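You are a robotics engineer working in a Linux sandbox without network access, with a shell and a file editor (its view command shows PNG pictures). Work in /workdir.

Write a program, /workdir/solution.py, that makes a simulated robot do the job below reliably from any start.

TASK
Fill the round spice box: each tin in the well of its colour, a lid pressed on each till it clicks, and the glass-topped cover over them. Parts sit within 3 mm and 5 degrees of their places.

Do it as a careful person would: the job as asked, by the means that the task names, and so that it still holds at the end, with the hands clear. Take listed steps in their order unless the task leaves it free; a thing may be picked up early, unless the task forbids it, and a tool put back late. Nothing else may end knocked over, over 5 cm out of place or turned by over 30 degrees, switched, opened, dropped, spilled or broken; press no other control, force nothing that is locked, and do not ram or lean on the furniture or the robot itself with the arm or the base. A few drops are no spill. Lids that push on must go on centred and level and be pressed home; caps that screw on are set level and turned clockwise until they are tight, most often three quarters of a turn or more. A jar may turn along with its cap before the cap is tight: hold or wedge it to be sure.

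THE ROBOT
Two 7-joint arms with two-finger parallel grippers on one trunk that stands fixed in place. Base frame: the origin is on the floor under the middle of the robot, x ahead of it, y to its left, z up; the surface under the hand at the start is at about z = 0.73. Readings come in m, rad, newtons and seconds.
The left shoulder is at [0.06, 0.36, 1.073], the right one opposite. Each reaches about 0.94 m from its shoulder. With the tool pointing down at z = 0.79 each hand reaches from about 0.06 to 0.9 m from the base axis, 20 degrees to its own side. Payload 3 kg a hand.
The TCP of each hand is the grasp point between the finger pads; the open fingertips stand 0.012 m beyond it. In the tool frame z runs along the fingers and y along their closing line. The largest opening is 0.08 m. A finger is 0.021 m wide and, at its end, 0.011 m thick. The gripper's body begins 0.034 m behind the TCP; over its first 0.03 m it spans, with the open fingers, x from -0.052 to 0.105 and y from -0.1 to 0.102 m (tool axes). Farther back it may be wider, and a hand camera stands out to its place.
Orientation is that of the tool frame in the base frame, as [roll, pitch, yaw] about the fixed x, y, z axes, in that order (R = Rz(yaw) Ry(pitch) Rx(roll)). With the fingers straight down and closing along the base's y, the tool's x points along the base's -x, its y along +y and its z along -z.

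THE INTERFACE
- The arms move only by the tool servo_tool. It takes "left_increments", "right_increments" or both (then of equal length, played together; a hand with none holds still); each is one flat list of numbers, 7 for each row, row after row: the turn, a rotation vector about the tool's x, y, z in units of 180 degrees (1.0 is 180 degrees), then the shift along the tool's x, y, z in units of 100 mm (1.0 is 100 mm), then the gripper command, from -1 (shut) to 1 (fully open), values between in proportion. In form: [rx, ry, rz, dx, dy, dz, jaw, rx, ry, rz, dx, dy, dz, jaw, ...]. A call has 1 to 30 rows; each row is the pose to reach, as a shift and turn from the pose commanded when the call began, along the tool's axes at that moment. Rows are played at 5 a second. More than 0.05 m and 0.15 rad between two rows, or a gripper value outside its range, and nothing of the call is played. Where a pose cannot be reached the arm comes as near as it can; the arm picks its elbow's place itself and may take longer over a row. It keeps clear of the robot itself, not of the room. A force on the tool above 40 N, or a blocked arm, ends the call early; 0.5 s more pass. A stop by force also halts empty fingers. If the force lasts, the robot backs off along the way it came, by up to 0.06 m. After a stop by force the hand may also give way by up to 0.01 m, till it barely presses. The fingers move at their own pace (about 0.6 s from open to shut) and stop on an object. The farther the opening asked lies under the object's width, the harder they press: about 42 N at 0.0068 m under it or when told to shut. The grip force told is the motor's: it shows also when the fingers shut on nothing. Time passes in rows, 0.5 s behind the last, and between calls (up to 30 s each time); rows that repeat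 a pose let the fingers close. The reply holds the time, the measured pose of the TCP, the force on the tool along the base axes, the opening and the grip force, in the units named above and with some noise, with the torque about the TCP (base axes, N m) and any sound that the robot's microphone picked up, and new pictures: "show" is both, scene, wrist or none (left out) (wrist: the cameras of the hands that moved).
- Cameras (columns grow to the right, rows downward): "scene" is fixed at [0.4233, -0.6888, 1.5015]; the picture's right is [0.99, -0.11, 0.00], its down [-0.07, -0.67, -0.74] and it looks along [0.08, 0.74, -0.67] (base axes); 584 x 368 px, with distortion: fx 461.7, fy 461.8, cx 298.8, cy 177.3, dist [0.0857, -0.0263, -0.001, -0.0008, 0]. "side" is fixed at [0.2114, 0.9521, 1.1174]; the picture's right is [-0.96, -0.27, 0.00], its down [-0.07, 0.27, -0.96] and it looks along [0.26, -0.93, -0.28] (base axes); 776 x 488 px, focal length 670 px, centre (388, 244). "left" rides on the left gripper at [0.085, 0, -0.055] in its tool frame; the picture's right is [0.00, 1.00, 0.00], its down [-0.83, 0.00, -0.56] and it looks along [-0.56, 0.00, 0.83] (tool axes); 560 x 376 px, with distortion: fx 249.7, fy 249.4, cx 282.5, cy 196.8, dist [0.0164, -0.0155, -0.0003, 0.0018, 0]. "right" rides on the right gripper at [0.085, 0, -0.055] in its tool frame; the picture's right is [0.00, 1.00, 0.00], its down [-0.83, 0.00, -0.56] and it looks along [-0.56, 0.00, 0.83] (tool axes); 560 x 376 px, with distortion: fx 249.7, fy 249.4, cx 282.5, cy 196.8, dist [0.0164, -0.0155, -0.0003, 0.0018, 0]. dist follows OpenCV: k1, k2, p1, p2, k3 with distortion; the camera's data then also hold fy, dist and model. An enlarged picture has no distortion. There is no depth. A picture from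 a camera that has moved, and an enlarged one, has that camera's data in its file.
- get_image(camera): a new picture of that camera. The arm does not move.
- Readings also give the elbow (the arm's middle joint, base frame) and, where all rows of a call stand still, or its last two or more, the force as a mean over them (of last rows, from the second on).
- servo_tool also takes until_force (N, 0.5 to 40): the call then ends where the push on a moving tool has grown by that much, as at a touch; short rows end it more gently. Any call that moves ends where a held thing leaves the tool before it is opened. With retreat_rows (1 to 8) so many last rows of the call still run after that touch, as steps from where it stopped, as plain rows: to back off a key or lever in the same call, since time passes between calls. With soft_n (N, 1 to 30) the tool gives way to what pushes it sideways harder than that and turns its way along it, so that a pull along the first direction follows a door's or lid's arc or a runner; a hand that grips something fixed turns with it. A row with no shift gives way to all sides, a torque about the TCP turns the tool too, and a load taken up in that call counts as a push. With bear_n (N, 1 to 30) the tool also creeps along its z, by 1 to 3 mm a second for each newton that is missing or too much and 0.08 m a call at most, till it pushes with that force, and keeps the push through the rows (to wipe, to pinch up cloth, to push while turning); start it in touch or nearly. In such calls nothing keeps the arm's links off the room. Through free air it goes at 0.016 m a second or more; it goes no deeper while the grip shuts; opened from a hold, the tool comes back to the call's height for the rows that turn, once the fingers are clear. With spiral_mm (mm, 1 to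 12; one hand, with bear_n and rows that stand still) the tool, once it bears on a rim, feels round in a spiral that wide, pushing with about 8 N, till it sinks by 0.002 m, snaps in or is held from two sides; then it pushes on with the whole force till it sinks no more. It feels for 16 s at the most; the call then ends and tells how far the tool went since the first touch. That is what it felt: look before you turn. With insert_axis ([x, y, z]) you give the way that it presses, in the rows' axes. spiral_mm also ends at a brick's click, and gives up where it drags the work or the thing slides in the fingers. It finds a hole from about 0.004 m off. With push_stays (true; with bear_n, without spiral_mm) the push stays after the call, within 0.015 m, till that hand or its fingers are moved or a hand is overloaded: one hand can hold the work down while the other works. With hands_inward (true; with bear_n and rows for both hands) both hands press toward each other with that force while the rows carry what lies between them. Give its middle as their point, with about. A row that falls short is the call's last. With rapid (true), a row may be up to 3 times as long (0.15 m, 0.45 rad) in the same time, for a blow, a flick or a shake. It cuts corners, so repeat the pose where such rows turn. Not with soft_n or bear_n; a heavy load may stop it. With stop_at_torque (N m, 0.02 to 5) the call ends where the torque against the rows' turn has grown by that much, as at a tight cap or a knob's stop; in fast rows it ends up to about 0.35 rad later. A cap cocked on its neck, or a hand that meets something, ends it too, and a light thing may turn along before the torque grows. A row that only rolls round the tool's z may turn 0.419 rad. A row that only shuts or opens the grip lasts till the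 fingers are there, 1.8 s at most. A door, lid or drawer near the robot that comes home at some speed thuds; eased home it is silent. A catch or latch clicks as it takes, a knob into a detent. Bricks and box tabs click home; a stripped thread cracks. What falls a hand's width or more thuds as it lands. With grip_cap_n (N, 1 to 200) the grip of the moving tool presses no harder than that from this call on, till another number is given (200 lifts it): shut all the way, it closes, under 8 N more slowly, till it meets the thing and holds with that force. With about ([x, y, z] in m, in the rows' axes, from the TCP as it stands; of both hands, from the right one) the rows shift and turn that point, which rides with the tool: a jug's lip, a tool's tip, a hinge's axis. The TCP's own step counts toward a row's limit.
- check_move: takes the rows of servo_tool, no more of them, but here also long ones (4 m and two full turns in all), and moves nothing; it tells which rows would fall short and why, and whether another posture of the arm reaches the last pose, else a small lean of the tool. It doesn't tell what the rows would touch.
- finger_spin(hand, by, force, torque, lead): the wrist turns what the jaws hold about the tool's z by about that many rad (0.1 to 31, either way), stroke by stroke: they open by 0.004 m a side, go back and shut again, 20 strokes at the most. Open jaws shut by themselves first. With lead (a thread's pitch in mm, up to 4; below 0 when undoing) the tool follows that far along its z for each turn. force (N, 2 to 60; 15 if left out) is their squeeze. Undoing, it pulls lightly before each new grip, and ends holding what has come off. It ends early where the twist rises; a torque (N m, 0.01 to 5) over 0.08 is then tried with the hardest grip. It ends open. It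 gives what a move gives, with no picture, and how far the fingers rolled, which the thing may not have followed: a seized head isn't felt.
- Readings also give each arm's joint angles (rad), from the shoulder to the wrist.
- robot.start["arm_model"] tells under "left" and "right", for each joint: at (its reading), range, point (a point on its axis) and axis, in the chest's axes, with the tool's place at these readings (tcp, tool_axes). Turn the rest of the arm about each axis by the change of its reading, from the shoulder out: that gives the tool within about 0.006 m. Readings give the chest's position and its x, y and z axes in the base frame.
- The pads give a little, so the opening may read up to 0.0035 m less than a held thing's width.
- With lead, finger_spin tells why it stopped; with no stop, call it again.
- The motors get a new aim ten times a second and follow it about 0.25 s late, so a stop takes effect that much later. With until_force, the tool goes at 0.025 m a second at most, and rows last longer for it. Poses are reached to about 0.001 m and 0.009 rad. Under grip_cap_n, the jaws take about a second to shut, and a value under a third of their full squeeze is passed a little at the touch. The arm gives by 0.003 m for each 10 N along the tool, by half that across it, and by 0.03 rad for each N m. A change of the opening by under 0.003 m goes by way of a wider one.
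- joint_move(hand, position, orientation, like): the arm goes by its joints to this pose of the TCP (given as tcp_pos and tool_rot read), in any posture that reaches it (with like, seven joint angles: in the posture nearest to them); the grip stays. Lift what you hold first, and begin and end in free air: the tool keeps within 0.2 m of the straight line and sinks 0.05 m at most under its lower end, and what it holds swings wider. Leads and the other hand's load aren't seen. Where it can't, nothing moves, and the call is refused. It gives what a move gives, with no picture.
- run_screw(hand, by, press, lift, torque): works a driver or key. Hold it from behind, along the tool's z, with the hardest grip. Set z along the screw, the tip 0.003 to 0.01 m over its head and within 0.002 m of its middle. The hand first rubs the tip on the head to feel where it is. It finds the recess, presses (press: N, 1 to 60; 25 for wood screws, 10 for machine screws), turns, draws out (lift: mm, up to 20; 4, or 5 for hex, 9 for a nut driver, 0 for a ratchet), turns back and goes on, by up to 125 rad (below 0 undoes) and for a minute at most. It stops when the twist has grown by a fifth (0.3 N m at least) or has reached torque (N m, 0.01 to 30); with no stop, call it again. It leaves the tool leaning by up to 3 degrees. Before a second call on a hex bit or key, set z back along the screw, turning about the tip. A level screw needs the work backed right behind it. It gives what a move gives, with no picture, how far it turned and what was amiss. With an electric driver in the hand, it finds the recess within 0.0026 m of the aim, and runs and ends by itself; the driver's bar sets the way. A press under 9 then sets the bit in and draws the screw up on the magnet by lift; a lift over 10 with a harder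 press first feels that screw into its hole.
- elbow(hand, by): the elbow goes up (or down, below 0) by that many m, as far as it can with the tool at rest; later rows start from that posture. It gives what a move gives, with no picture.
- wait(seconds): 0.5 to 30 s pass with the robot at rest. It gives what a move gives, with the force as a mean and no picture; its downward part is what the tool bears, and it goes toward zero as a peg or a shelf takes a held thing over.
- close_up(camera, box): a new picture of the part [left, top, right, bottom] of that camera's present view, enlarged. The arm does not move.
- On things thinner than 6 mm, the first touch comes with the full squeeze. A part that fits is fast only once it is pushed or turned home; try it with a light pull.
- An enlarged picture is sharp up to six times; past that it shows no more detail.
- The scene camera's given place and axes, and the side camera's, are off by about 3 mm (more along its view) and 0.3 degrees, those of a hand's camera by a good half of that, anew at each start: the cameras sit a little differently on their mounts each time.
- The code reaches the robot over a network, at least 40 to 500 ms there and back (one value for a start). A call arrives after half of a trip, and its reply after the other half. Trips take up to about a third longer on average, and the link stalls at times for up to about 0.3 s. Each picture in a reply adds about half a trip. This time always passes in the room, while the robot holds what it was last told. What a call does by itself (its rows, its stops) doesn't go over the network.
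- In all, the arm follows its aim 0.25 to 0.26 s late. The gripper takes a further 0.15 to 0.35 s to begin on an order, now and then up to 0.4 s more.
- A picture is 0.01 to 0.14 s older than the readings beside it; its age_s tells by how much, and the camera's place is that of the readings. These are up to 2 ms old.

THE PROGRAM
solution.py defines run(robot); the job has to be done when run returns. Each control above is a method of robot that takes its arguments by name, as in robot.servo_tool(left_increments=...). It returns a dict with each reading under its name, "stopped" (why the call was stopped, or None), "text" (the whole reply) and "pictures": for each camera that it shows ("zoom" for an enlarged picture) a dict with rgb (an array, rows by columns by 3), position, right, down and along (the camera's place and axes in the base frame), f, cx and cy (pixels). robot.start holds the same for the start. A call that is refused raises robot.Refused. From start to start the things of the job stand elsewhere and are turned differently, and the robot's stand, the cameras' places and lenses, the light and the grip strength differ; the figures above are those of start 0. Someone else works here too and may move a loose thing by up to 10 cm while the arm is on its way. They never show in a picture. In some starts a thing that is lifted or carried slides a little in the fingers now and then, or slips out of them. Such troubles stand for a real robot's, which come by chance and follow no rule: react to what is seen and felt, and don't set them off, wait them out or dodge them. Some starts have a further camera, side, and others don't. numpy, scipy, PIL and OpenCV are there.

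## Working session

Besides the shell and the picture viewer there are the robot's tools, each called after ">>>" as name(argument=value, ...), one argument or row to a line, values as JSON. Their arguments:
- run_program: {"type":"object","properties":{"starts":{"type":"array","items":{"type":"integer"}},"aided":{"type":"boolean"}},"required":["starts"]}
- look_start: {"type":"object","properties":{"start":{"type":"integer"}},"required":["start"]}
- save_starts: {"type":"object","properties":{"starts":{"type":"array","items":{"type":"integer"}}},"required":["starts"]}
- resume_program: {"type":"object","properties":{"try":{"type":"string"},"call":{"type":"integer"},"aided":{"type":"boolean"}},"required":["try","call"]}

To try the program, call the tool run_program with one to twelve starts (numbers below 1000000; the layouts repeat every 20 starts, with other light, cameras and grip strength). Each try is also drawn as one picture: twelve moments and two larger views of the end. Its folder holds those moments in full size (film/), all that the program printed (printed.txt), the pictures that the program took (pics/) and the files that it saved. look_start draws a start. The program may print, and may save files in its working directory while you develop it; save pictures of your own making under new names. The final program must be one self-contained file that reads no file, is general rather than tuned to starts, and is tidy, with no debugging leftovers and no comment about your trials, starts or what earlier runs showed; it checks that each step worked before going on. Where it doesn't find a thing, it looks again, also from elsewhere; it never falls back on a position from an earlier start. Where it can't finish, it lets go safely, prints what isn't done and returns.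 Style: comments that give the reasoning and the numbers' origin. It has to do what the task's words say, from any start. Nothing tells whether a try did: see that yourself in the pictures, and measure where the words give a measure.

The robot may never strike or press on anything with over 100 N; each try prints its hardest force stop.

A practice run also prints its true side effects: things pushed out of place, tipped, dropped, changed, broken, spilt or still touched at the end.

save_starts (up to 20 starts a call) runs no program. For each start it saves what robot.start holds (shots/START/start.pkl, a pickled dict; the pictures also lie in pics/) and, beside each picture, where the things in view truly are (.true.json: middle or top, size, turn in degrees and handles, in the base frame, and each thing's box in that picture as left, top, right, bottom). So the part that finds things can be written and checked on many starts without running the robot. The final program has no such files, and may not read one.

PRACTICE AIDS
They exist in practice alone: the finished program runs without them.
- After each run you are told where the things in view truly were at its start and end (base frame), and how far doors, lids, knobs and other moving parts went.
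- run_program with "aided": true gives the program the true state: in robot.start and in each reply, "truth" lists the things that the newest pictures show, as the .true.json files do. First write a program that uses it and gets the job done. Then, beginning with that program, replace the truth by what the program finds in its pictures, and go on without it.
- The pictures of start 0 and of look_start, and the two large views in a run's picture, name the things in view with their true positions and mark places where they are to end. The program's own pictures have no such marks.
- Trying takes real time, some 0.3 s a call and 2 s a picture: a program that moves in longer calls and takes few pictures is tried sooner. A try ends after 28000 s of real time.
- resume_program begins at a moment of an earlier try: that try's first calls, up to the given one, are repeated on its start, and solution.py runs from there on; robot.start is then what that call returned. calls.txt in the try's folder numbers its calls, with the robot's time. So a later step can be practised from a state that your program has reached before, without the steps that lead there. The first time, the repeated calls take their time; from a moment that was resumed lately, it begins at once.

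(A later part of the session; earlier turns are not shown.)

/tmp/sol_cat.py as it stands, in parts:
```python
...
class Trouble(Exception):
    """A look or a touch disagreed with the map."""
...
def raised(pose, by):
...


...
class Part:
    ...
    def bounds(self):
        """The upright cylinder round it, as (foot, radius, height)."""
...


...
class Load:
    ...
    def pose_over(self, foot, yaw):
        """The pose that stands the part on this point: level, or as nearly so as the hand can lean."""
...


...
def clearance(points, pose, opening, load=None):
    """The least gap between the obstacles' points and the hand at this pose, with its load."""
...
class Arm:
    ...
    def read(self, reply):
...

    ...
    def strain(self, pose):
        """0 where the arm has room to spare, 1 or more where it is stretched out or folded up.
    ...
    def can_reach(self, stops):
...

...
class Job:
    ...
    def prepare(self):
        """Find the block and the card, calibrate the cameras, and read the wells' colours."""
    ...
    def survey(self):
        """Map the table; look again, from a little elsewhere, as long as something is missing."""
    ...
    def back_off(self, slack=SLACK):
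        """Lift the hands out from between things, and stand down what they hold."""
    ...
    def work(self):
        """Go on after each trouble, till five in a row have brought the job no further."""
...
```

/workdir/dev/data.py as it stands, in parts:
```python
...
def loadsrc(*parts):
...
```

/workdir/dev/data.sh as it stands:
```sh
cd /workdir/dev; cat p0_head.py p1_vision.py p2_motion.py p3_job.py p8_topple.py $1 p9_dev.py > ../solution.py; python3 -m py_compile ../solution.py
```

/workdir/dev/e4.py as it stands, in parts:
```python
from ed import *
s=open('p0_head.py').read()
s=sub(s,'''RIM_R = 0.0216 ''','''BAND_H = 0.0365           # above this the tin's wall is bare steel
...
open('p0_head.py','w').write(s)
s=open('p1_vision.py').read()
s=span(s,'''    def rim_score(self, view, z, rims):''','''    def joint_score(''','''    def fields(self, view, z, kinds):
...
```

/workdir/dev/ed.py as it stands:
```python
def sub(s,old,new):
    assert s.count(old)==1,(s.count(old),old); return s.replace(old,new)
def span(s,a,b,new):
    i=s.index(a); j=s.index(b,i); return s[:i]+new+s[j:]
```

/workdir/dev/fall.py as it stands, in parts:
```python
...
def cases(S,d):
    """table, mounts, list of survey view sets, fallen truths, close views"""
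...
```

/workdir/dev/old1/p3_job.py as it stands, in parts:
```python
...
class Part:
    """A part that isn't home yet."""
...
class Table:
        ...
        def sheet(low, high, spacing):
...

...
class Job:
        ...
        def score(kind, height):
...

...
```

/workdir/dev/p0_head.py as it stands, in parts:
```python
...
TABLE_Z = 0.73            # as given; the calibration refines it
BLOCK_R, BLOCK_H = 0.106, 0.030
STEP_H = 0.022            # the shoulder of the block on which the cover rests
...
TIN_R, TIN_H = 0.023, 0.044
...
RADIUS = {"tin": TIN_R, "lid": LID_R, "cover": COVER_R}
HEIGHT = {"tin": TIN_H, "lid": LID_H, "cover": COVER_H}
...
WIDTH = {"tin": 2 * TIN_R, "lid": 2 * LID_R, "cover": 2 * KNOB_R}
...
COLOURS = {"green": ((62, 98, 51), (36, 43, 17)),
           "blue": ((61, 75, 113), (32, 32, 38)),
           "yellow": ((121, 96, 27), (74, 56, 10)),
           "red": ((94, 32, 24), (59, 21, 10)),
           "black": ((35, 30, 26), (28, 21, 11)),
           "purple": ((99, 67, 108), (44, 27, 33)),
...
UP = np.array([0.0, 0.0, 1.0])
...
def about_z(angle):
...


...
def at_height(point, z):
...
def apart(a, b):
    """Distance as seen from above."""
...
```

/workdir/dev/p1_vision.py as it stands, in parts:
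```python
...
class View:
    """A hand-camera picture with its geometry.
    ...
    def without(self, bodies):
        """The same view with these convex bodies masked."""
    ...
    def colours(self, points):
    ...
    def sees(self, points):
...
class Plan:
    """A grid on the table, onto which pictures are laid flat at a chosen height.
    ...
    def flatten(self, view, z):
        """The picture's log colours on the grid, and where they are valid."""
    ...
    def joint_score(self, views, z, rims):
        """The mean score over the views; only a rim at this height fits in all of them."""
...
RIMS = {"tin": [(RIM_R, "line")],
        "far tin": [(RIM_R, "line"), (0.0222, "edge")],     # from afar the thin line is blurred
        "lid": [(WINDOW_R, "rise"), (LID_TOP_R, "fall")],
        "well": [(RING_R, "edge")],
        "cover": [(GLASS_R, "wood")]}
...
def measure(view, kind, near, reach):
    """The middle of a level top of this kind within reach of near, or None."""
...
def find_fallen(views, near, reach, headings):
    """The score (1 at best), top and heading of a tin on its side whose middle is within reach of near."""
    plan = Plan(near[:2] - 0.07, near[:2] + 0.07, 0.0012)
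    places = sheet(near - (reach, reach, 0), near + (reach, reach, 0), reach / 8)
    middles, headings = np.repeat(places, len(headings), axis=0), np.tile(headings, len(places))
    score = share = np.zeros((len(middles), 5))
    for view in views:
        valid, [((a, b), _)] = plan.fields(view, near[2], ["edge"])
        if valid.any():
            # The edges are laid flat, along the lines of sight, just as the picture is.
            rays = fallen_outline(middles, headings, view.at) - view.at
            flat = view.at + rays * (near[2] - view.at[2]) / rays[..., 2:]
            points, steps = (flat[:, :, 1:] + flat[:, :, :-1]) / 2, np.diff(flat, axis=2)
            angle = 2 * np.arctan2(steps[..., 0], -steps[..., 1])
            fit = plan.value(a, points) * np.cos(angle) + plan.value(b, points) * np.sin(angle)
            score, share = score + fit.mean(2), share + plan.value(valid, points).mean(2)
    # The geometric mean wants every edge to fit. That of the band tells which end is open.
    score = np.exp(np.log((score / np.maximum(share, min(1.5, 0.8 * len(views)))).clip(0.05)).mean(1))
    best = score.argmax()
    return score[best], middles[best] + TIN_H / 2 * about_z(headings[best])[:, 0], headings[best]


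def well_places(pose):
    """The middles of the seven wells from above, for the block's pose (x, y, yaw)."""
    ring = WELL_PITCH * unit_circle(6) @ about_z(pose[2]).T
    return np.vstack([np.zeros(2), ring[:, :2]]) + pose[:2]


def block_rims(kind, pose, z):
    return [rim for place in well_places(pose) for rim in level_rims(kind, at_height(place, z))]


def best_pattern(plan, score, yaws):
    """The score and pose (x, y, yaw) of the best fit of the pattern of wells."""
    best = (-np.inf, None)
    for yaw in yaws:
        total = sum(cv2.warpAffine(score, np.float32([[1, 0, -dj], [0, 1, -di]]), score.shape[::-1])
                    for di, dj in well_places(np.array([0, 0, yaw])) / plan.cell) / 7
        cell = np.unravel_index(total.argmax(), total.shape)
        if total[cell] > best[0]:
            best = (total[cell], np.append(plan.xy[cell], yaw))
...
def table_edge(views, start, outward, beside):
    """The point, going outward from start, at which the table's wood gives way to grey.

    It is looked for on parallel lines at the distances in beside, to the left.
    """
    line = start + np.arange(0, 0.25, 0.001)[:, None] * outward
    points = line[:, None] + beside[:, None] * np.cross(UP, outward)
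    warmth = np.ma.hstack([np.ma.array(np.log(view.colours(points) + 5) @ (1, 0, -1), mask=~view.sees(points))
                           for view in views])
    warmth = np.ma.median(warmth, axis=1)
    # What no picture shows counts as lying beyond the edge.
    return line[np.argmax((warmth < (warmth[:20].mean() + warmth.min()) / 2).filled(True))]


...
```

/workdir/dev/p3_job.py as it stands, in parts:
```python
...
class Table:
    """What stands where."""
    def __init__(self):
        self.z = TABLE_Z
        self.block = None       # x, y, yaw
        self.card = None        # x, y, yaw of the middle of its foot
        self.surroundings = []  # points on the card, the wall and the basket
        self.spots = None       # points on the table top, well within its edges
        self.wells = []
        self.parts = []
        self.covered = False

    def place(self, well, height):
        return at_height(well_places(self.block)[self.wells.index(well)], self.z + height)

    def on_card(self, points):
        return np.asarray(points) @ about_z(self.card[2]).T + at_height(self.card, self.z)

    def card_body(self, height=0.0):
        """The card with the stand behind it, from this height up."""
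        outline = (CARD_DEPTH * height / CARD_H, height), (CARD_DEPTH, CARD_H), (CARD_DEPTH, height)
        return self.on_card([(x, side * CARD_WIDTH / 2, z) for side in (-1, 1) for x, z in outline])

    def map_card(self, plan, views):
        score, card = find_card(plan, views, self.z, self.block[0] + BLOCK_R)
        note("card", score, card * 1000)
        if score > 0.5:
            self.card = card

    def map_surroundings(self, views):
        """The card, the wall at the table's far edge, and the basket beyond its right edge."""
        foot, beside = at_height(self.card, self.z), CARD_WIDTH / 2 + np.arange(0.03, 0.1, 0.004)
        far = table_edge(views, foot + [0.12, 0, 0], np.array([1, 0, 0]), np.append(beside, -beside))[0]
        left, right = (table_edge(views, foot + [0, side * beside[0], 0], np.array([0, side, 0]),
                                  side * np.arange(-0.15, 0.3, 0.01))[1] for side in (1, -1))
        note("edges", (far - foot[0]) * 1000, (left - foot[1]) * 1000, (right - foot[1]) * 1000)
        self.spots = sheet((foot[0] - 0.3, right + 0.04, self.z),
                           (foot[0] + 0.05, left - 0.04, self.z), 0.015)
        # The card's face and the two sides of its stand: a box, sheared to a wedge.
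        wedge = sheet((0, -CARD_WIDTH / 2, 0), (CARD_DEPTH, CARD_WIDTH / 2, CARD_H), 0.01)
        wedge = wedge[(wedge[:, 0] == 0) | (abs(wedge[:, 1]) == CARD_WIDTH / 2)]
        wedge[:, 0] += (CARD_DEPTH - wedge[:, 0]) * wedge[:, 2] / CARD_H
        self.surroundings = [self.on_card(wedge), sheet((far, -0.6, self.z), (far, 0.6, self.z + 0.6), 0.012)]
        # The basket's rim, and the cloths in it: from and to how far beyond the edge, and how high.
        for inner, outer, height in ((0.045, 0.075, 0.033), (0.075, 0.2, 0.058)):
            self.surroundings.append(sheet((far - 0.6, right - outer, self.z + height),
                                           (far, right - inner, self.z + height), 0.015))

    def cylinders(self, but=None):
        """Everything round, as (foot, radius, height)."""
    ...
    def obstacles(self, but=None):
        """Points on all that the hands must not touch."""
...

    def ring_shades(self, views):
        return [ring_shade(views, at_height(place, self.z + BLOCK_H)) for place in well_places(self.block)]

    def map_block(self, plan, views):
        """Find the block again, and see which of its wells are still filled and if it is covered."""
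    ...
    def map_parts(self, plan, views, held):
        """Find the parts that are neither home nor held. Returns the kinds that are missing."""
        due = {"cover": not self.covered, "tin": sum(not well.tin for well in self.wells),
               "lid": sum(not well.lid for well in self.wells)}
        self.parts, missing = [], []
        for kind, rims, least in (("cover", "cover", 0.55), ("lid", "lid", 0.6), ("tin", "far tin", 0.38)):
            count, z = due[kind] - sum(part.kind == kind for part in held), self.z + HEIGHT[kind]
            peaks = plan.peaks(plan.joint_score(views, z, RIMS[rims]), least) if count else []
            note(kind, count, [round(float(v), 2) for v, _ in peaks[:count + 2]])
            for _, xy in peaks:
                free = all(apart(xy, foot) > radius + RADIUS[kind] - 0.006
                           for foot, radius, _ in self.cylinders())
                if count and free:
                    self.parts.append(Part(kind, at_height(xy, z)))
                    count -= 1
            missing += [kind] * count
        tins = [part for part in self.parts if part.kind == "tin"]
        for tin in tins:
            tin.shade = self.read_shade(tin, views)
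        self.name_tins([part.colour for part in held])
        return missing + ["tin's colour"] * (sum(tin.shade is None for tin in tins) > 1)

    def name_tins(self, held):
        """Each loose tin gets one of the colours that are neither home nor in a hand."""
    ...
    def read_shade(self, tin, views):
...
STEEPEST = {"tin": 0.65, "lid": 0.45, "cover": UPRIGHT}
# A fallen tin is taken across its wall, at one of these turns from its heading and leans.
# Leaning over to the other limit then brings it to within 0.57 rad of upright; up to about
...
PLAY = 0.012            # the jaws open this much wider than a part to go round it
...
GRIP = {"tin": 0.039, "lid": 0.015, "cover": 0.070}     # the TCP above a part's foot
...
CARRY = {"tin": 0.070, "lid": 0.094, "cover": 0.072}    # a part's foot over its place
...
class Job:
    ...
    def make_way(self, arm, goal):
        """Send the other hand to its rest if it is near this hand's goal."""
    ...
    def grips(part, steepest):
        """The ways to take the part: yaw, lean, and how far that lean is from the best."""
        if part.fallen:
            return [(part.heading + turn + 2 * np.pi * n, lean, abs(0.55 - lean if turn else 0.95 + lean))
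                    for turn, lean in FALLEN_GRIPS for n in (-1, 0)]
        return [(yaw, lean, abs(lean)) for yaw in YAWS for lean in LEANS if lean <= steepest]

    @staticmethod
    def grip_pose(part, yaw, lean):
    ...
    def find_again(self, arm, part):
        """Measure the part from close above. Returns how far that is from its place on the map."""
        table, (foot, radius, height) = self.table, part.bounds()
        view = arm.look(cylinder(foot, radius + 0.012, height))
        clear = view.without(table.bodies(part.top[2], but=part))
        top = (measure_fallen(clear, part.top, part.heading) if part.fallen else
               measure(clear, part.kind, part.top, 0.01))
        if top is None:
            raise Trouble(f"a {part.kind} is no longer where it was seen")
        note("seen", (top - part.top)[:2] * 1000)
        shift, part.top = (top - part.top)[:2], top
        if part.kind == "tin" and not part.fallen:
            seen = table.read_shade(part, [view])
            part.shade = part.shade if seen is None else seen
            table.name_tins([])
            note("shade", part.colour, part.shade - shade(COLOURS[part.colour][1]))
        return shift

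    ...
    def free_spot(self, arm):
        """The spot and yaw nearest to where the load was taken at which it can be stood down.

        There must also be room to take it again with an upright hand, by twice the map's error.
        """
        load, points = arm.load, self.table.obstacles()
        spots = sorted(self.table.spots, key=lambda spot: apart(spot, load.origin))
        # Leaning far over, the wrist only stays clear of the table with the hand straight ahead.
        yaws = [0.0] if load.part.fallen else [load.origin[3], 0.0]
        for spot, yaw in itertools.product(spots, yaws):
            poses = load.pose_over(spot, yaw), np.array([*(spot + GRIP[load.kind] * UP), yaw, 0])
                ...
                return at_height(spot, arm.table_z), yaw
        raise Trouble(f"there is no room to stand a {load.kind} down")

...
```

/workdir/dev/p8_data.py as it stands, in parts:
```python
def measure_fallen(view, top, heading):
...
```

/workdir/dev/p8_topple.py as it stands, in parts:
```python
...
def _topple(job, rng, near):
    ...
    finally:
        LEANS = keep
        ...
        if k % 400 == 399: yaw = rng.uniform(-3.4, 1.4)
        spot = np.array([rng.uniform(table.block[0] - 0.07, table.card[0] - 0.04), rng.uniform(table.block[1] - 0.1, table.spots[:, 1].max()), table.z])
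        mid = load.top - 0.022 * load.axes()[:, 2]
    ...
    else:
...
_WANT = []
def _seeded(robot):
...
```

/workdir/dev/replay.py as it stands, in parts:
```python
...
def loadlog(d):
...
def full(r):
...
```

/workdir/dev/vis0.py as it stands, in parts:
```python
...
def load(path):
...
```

```bash
cd /workdir/dev && cat > e5.py <<'E'
from ed import *
s=open('p1_vision.py').read()
s=sub(s,'''    places = sheet(near - (reach, reach, 0), near + (reach, reach, 0), reach / 8)
''','''    places = sheet(near - (reach, reach, 0), near + (reach, reach, 0), reach / 10)
''')
s=sub(s,'''    """The score (1 at best), top and heading of a tin on its side whose middle is within reach of near."""
''','''    """The top and heading of a tin on its side whose middle is within reach of near, or None."""
''')
s=sub(s,'''    best = score.argmax()
    return score[best], middles[best] + TIN_H / 2 * about_z(headings[best])[:, 0], headings[best]
''','''    best = score.argmax()
    note("fallen", score[best], middles[best][:2] * 1000, np.degrees(headings[best]))
    # A fallen tin scores about 0.65; a standing one, or anything else, under 0.4.
    if score[best] < 0.48:
        return None
    return middles[best] + TIN_H / 2 * about_z(headings[best])[:, 0], headings[best]


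def unlike_wood(plan, views, z, bare):
    """How far each cell's hue is from that of the bare cells, in the view where it is nearest.

    Only what fills this level hides the wood in every view.
    """
    layers = []
    for view in views:
        image, valid = plan.flatten(view, z)
        hue, seen = image[..., ::2] - image[..., 1:2], valid > 0
        if (bare & seen).sum() > 5000:
            layers.append(np.ma.array(np.linalg.norm(hue - np.median(hue[bare & seen], axis=0), axis=2),
                                      mask=~seen))
    return np.ma.stack(layers).min(0).filled(0) * bare if layers else 0.0 * bare
''')
open('p1_vision.py','w').write(s)
s=open('p3_job.py').read()
s=sub(s,'''        self.spots = None       # points on the table top, well within its edges
''','''        self.edges = None       # the least and the greatest x, y of the table top
''')
s=span(s,'''        self.spots = sheet(''','''        # The card's face''','''        near = table_edge(views, at_height((foot[0] - 0.25, left), self.z), np.array([-1, 0, 0]),
                          np.arange(0.03, 0.2, 0.005))[0]
        note("near", (near - foot[0]) * 1000)
        self.edges = np.array([(near, right), (far, left)])
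''')
s=sub(s,'''    def ring_shades(self, views):
''','''    def vacant(self, xy, radius):
        """Where, of these places, a thing of this radius could stand on the table."""
        # The edges are mapped to 4 mm, the parts to 3 mm each.
        free = ((xy > self.edges[0]) & (xy < self.edges[1])).all(-1)
        for foot, other, _ in self.cylinders():
            free &= np.linalg.norm(xy - foot[:2], axis=-1) > other + radius - 0.006
        return free

    def ring_shades(self, views):
''')
s=span(s,'''        self.parts, missing = [], []
''','''        tins = [part for part in self.parts if part.kind == "tin"]
        for tin in tins:''','''        self.parts = []

        def lacking(kind):
            return due[kind] - sum(part.kind == kind for part in self.parts + held)

        for kind, rims, least in (("cover", "cover", 0.55), ("lid", "lid", 0.6), ("tin", "far tin", 0.38)):
            z = self.z + HEIGHT[kind]
            peaks = plan.peaks(plan.joint_score(views, z, RIMS[rims]), least) if lacking(kind) else []
            note(kind, lacking(kind), [round(float(v), 2) for v, _ in peaks[:lacking(kind) + 2]])
            for _, xy in peaks:
                if lacking(kind) and self.vacant(xy, RADIUS[kind]):
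                    self.parts.append(Part(kind, at_height(xy, z)))
        # A tin that isn't seen standing may lie on its side, where something hides the wood.
        for middle in self.strange_places(plan, views) if lacking("tin") else []:
            found = lacking("tin") and find_fallen(views, middle, 0.02, np.radians(np.arange(-175, 181, 5)))
            if found:
                tin = Part("tin", found[0], heading=found[1])
                if self.vacant(tin.bounds()[0][:2], 0.015):
                    self.parts.append(tin)
        missing = [kind for kind in due for _ in range(lacking(kind))]
''')
s=sub(s,'''        for tin in tins:
            tin.shade = self.read_shade(tin, views)
        self.name_tins([part.colour for part in held])
        return missing + ["tin's colour"] * (sum(tin.shade is None for tin in tins) > 1)
''','''        # A fallen tin is named by what is left over, and read once it stands again.
        tins = [part for part in self.parts if part.kind == "tin" and not part.fallen]
        for tin in tins:
            tin.shade = self.read_shade(tin, views)
        self.name_tins([part.colour for part in held])
        return missing + ["tin's colour"] * (sum(tin.shade is None for tin in tins) > 1)

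    def strange_places(self, plan, views):
        """The places at which something that isn't on the map hides the wood; the plainest first."""
        strange = unlike_wood(plan, views, self.z + TIN_R, self.vacant(plan.xy, 0.009))
        # The wood's grain stays under 0.02. The black tin, which differs least, makes 0.15.
        peaks = plan.peaks(ndimage.uniform_filter(strange, round(0.03 / plan.cell)), 0.05)
        note("strange", [(round(float(v), 2), np.round(xy * 1000).tolist()) for v, xy in peaks[:10]])
        return [at_height(xy, self.z + TIN_R) for _, xy in peaks[:10]]
''')
s=sub(s,'''        tins = [part for part in self.parts if part.kind == "tin"]
        # A fallen tin is''','''        # A fallen tin is''')
s=sub(s,'''        top = (measure_fallen(clear, part.top, part.heading) if part.fallen else
               measure(clear, part.kind, part.top, 0.01))
''','''        if part.fallen:
            headings = part.heading + np.radians(np.arange(-12, 13, 3))
            top, _ = find_fallen([clear], foot + TIN_R * UP, 0.01, headings) or (None, None)
        else:
            top = measure(clear, part.kind, part.top, 0.01)
''')
s=span(s,'''        load, points = arm.load, self.table.obstacles()
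        spots = sorted(''','''        raise Trouble(f"there is no room''','''        table, load, points = self.table, arm.load, self.table.obstacles()
        low, high = table.edges + [[0.04], [-0.04]]
        spots = sheet((*low, arm.table_z), (table.card[0] + 0.05, high[1], arm.table_z), 0.015)
        # A hand that leans far over needs much room, which it may find beyond the table's edge.
        yaws = (0.0, 0.7, -0.7, 1.4, -1.4) if load.part.fallen else (load.origin[3], 0.0)

        def has_room(spot, yaw):
            again = np.array([*(spot + GRIP[load.kind] * UP), yaw, 0])
            return all(arm.strain(pose) < 0.8 and clearance(points, pose, WIDTH[load.kind] + PLAY, held) > 0.012
                       for pose, held in ((again, None), (load.pose_over(spot, yaw), load)))

        options = itertools.product(sorted(spots, key=lambda spot: apart(spot, load.origin)), yaws)
        for spot, yaw in itertools.islice((option for option in options if has_room(*option)), 40):
            standing = load.pose_over(spot, yaw)
            self.make_way(arm, standing)
            if arm.can_reach([raised(standing, CARRY[load.kind]), standing]):
                return spot, yaw
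''')
open('p3_job.py','w').write(s)
s=open('p8_topple.py').read()
s=s.replace("table.spots[:, 1].max()","table.edges[1, 1] - 0.04")
open('p8_topple.py','w').write(s)
E
python3 e5.py; cat > t43.py <<'E'
from fall import *
S=loadsrc('p0_head','p1_vision','p2_motion','p3_job')
def note(*a):
    if a[0] in ('strange','near'): print('   ',*a)
    if a[0]=='fallen': print(f'{a[1]:.2f}',end=' ')
for d in sys.argv[1:]:
    table,sets,T,close=cases(S,d); S.note=note
    plan=S.Plan(table.card[:2]-(0.55,0.48),table.card[:2]+(0.2,0.48),0.0015)
    print(d,[(c,(xy*1000).round().tolist()) for c,xy,_ in T])
    for views in sets[:3]:
        views=[v.without([table.card_body()]) for v in views]
        t=time.time(); table.map_surroundings(views); table.map_block(plan,views); m=table.map_parts(plan,views,[])
        out=[]
        for p in table.parts:
            if p.fallen:
                mid=p.bounds()[0]; c,txy,th=min(T,key=lambda t:S.apart(t[1],mid))
                out.append(f'{c} {S.apart(txy,mid)*1000:.1f} {np.degrees((p.heading-th+np.pi)%(2*np.pi)-np.pi):.0f}')
        print('->',m,out,f'{time.time()-t:.0f}s')
E
python3 t43.py 029_start21 029_start22 029_start23
```

```text
029_start21 [('green', [611.0, 20.0]), ('blue', [452.0, 152.0]), ('red', [657.0, 207.0]), ('purple', [563.0, 115.0])]
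    near -402.0
    strange [(0.66, [557.0, 114.0]), (0.44, [650.0, 201.0]), (0.42, [445.0, 146.0]), (0.25, [601.0, 12.0]), (0.17, [881.0, 281.0]), (0.17, [881.0, 218.0]), (0.16, [881.0, -393.0]), (0.16, [881.0, 176.0]), (0.15, [881.0, -265.0]), (0.12, [320.0, -393.0])]
0.73 0.69 0.63 0.60 -> [] ['purple 0.8 2', 'red 0.6 1', 'blue 0.8 1', 'green 1.1 3'] 23s
    near -403.0
    strange [(0.68, [559.0, 114.0]), (0.45, [649.0, 201.0]), (0.41, [442.0, 159.0]), (0.27, [602.0, 12.0]), (0.2, [880.0, 180.0]), (0.19, [880.0, -394.0]), (0.19, [880.0, 282.0]), (0.18, [880.0, 252.0]), (0.17, [880.0, -268.0]), (0.13, [319.0, -394.0])]
0.75 0.70 0.67 0.58 -> [] ['purple 0.6 2', 'red 0.5 1', 'blue 0.5 1', 'green 0.9 -2'] 22s
    near -403.0
    strange [(0.65, [559.0, 114.0]), (0.44, [649.0, 203.0]), (0.41, [442.0, 158.0]), (0.27, [602.0, 11.0]), (0.21, [881.0, 176.0]), (0.18, [881.0, 207.0]), (0.18, [881.0, -393.0]), (0.18, [881.0, 281.0]), (0.17, [881.0, -270.0]), (0.11, [319.0, -393.0])]
0.76 0.70 0.76 0.60 -> [] ['purple 0.6 2', 'red 0.1 1', 'blue 0.0 1', 'green 1.1 -2'] 24s
029_start22 [('purple', [585.0, -13.0]), ('red', [439.0, 345.0]), ('blue', [573.0, 188.0]), ('green', [446.0, 263.0])]
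    near -391.0
    strange [(0.67, [445.0, 341.0]), (0.58, [445.0, 257.0]), (0.53, [565.0, 192.0]), (0.44, [577.0, -21.0]), (0.23, [898.0, 303.0]), (0.21, [898.0, -186.0]), (0.21, [898.0, 368.0]), (0.21, [898.0, -295.0]), (0.12, [322.0, -295.0]), (0.08, [428.0, -295.0])]
0.72 0.54 0.64 0.61 -> [] ['red 1.1 1', 'green 0.9 2', 'blue 0.5 3', 'purple 0.8 1'] 25s
    near -391.0
    strange [(0.58, [565.0, 188.0]), (0.58, [439.0, 339.0]), (0.41, [442.0, 255.0]), (0.32, [574.0, -16.0]), (0.23, [898.0, 308.0]), (0.22, [898.0, 363.0]), (0.22, [896.0, -295.0]), (0.22, [896.0, -184.0]), (0.22, [895.0, -204.0]), (0.11, [322.0, -295.0])]
0.61 0.71 0.58 0.58 -> [] ['blue 0.1 3', 'red 0.9 1', 'green 0.9 2', 'purple 2.2 1'] 23s
    near -391.0
    strange [(0.64, [436.0, 344.0]), (0.59, [565.0, 191.0]), (0.4, [440.0, 255.0]), (0.29, [575.0, -16.0]), (0.23, [898.0, 300.0]), (0.22, [898.0, -181.0]), (0.21, [898.0, -294.0]), (0.21, [896.0, -213.0]), (0.21, [896.0, 380.0]), (0.09, [322.0, -294.0])]
0.72 0.62 0.58 -> [] ['red 1.3 1', 'blue 1.0 3', 'green 1.6 2'] 19s
029_start23 [('white', [536.0, 56.0]), ('yellow', [330.0, 207.0]), ('black', [513.0, 293.0]), ('green', [519.0, -66.0])]
    near -462.99999999999994
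    strange [(0.51, [511.0, -70.0]), (0.29, [208.0, -222.0]), (0.29, [208.0, -243.0]), (0.24, [841.0, 248.0]), (0.23, [841.0, -253.0]), (0.22, [841.0, 329.0]), (0.22, [841.0, 308.0]), (0.21, [841.0, -345.0]), (0.2, [193.0, -151.0]), (0.2, [193.0, -127.0])]
0.61 0.18 0.19 0.11 0.14 0.10 0.10 0.15 0.15 0.15 -> ['tin', 'tin', 'tin'] ['green 1.1 0'] 26s
    near -401.0
    strange [(0.55, [511.0, -70.0]), (0.26, [841.0, 330.0]), (0.26, [841.0, 240.0]), (0.25, [841.0, -255.0]), (0.24, [841.0, -346.0]), (0.2, [320.0, 216.0]), (0.19, [523.0, 299.0]), (0.18, [535.0, 63.0]), (0.13, [256.0, -180.0]), (0.12, [256.0, 330.0])]
0.64 0.14 0.14 0.11 0.15 0.67 0.65 0.58 -> [] ['green 1.1 0', 'yellow 0.7 1', 'black 1.1 -2', 'white 3.3 1'] 22s
    near -461.99999999999994
    strange [(0.51, [511.0, -70.0]), (0.39, [322.0, 215.0]), (0.28, [202.0, 246.0]), (0.26, [841.0, -247.0]), (0.25, [841.0, 260.0]), (0.24, [841.0, 206.0]), (0.24, [841.0, -345.0]), (0.22, [841.0, 329.0]), (0.2, [523.0, 299.0]), (0.18, [538.0, 63.0])]
0.61 0.66 0.16 0.13 0.10 0.12 0.14 0.09 0.65 0.59 -> [] ['green 1.1 0', 'yellow 0.1 1', 'black 1.1 -2', 'white 3.0 -4'] 29s
```

```bash
cd /workdir/dev && cat > e6.py <<'E'
from ed import *
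s=open('p1_vision.py').read()
s=sub(s,"np.log(view.colours(points) + 5) @ (1, 0, -1), mask=~view.sees(points))","np.log(view.colours(points) + 5) @ (1, -1, 0), mask=~view.sees(points))")
s=sub(s,"at which the table's wood gives way to grey.","at which the table's reddish wood ends.")
open('p1_vision.py','w').write(s)
s=open('p3_job.py').read()
s=sub(s,'''    def vacant(self, xy, radius):
        """Where, of these places, a thing of this radius could stand on the table."""
        # The edges are mapped to 4 mm, the parts to 3 mm each.
        free = ((xy > self.edges[0]) & (xy < self.edges[1])).all(-1)
''','''    def vacant(self, xy, radius, inset=0.0):
        """Where, of these places, a thing of this radius could stand, this far within the edges."""
        free = ((xy > self.edges[0] + inset) & (xy < self.edges[1] - inset)).all(-1)
        # Each of two things may be 3 mm off on the map.
''')
s=sub(s,"self.vacant(plan.xy, 0.009))","self.vacant(plan.xy, 0.009, inset=0.025))")
open('p3_job.py','w').write(s)
E
python3 e6.py; cat > t44.py <<'E'
# edges, old hue against new, on every logged first survey
from replay import *
import re
S=loadsrc('p0_head','p1_vision','p2_motion','p3_job'); S.note=lambda *a:None
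for f in sorted(glob.glob('/workdir/runs/0[12]*/notes.txt')):
    d=f.split('/')[-2]
    if int(d[:3])<16: continue
    N=open(f).read().split('\n'); E=[(i,l) for i,l in enumerate(N) if ' edges ' in l]
    if not E: continue
    i,l=E[0]; n=int(l.split()[1][1:]); card=np.array([float(x) for x in re.search(r'\[(.*)\]',N[i-1])[1].split()])/1000
    L=loadlog(d); V=[S.View(full(r)['pictures'][kw['camera']],np.zeros(6),0.08) for nm,kw,r in [x for x in L[:n+1] if x[0]=='get_image'][-10:]]
    T=S.Table(); T.card=card; V=[v.without([T.card_body()]) for v in V]; T.map_surroundings(V)
    e=(T.edges-card[:2])*1000; old=[float(x) for x in l.split()[3:]]
    print(d,int(d.split('t')[-1])%20,'near',round(e[0,0]),'depth',round(e[1,0]-e[0,0]),'diff',np.round([e[1,0]-old[0],e[1,1]-old[1],e[0,1]-old[2]]).tolist())
E
python3 t44.py
```

```text
Traceback (most recent call last):
  File "/workdir/dev/t44.py", line 10, in <module>
    i,l=E[0]; n=int(l.split()[1][1:]); card=np.array([float(x) for x in re.search(r'\[(.*)\]',N[i-1])[1].split()])/1000
                                                                        ~~~~~~~~~~~~~~~~~~~~~~~~~~~~~^^^
TypeError: 'NoneType' object is not subscriptable
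```

```bash
cd /workdir/dev && sed -i "s/    i,l=E\[0\]; n=/    if '[' not in N[E[0][0]-1]: continue\n    i,l=E[0]; n=/" t44.py && python3 t44.py
```

```text
018_start83 3 near -386 depth 589 diff [-1.0, 1.0, -116.0]
018_start85 5 near -381 depth 590 diff [-2.0, -1.0, -115.0]
018_start88 8 near -387 depth 590 diff [-0.0, 0.0, 1.0]
018_start92 12 near -390 depth 590 diff [-1.0, 0.0, -116.0]
018_start95 15 near -378 depth 590 diff [-2.0, 0.0, -112.0]
018_start99 19 near -399 depth 591 diff [-1.0, 0.0, -1.0]
019_start100 0 near -391 depth 591 diff [2.0, -1.0, -117.0]
019_start101 1 near -405 depth 593 diff [0.0, -1.0, 0.0]
019_start102 2 near -392 depth 591 diff [-0.0, -1.0, -116.0]
019_start105 5 near -382 depth 592 diff [-1.0, 1.0, -112.0]
019_start106 6 near -396 depth 591 diff [-3.0, 0.0, -112.0]
019_start107 7 near -392 depth 589 diff [-2.0, 1.0, -114.0]
019_start109 9 near -395 depth 590 diff [-1.0, -1.0, -111.0]
019_start110 10 near -387 depth 592 diff [-0.0, -1.0, -110.0]
019_start113 13 near -390 depth 592 diff [-0.0, -0.0, 1.0]
019_start115 15 near -376 depth 589 diff [-1.0, -4.0, 1.0]
022_start129 9 near -395 depth 591 diff [1.0, 0.0, -111.0]
024_start141 1 near -253 depth 442 diff [-0.0, -1.0, 0.0]
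024_start142 2 near -391 depth 590 diff [-0.0, 1.0, -119.0]
026_start143 3 near -388 depth 592 diff [-0.0, 1.0, -116.0]
026_start144 4 near -394 depth 590 diff [-3.0, -2.0, 1.0]
028_start21 1 near -406 depth 591 diff [-3.0, -0.0, -1.0]
029_start21 1 near -406 depth 592 diff [-2.0, -0.0, 1.0]
029_start22 2 near -388 depth 589 diff [1.0, -2.0, -118.0]
029_start23 3 near -386 depth 589 diff [-1.0, -1.0, -107.0]
```

```bash
cd /workdir/dev && cat > e7.py <<'E'
from ed import *
s=open('p1_vision.py').read()
s=sub(s,"@ (1, -1, 0), mask=~view.sees(points))","@ (1, 0, -1), mask=~view.sees(points))")
s=sub(s,"at which the table's reddish wood ends.","at which the table's wood gives way to grey.")
open('p1_vision.py','w').write(s)
s=open('p0_head.py').read()
s=sub(s,"BLOCK_R, BLOCK_H =","TABLE_DEPTH = 0.59\nBLOCK_R, BLOCK_H =")
open('p0_head.py','w').write(s)
s=open('p3_job.py').read()
s=span(s,"        near = table_edge(","        # The card's face","        self.edges = np.array([(far - TABLE_DEPTH, right), (far, left)])\n")
open('p3_job.py','w').write(s)
s=open('t43.py').read()
s=sub(s,"    if a[0]=='fallen'","    if a[0]=='tin': print('   ',*a)\n    if a[0]=='fallen'")
s=sub(s,"        print('->',m,out,","        print('->',m,out,[np.round(p.top[:2]*1000).tolist() for p in table.parts if p.kind=='tin' and not p.fallen][3:],")
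open('t43.py','w').write(s)
E
python3 e7.py; python3 t43.py 029_start22 029_start23
```

```text
029_start22 [('purple', [585.0, -13.0]), ('red', [439.0, 345.0]), ('blue', [573.0, 188.0]), ('green', [446.0, 263.0])]
    tin 7 [0.77, 0.72, 0.69, 0.43, 0.41, 0.39, 0.39, 0.39, 0.38]
    strange [(0.67, [445.0, 341.0]), (0.58, [445.0, 257.0]), (0.54, [565.0, 192.0]), (0.44, [577.0, -21.0])]
0.72 0.54 0.64 0.61 -> [] ['red 1.1 1', 'green 0.9 2', 'blue 0.5 3', 'purple 0.8 1'] [] 20s
    tin 7 [0.81, 0.75, 0.72, 0.4, 0.4]
    strange [(0.59, [565.0, 188.0]), (0.58, [439.0, 339.0]), (0.41, [442.0, 255.0]), (0.32, [574.0, -16.0])]
0.61 0.71 0.58 0.58 -> [] ['blue 0.1 3', 'red 0.9 1', 'green 0.9 2', 'purple 2.2 1'] [] 21s
    tin 7 [0.82, 0.75, 0.73, 0.41, 0.4, 0.39, 0.39, 0.39, 0.39]
    strange [(0.64, [436.0, 344.0]), (0.6, [565.0, 191.0]), (0.4, [440.0, 255.0]), (0.29, [575.0, -16.0]), (0.06, [703.0, -153.0])]
0.72 0.62 0.58 -> [] ['red 1.3 1', 'blue 1.0 3', 'green 1.6 2'] [[359.0, 308.0]] 16s
029_start23 [('white', [536.0, 56.0]), ('yellow', [330.0, 207.0]), ('black', [513.0, 293.0]), ('green', [519.0, -66.0])]
    tin 7 [0.76, 0.73, 0.69, 0.46, 0.46, 0.43, 0.41, 0.41, 0.41]
    strange [(0.51, [511.0, -70.0]), (0.19, [521.0, 300.0]), (0.19, [538.0, 62.0]), (0.15, [332.0, 219.0]), (0.06, [805.0, -226.0])]
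0.61 0.62 0.62 0.69 -> [] ['green 1.1 0', 'black 1.7 -2', 'white 2.6 1', 'yellow 1.8 1'] [] 19s
    tin 7 [0.79, 0.74, 0.64, 0.43]
    strange [(0.55, [511.0, -70.0]), (0.2, [320.0, 216.0]), (0.2, [523.0, 299.0]), (0.19, [535.0, 63.0])]
0.64 0.67 0.65 0.58 -> [] ['green 1.1 0', 'yellow 0.7 1', 'black 1.1 -2', 'white 3.3 1'] [] 16s
    tin 7 [0.76, 0.76, 0.68, 0.42, 0.4, 0.4]
    strange [(0.51, [511.0, -70.0]), (0.39, [322.0, 215.0]), (0.21, [523.0, 299.0]), (0.19, [539.0, 62.0]), (0.05, [797.0, -232.0])]
0.61 0.66 0.65 0.60 -> [] ['green 1.1 0', 'yellow 0.1 1', 'black 1.1 -2', 'white 2.6 -4'] [] 18s
```

```bash
cd /workdir/dev && cat > p8_full.py <<'E'

class _Enough(Exception): pass
def run(robot):
    job, rng = Job(robot), _seeded(robot)
    _WANT.extend(rng.choice(list(COLOURS), 3, replace=False))
    job.prepare(); job.survey()
    for k in range(2):
        try:
            _topple(job, rng, 0.025)
        except Trouble as t:
            note("TROUBLE in hook", t); job.back_off(); job.survey()
    note("SURVEY")
    job.table.parts = [p for p in job.table.parts if not p.fallen]
    for a in job.arms: a.jaw = 0.08
    nxt = job.next_part
    def next_part():
        if all(w.tin for w in job.table.wells): raise _Enough
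        return nxt()
    job.next_part = next_part
    with contextlib.suppress(_Enough):
        job.work()
E
sh data.sh p8_full.py
```

```text
(no output)
```

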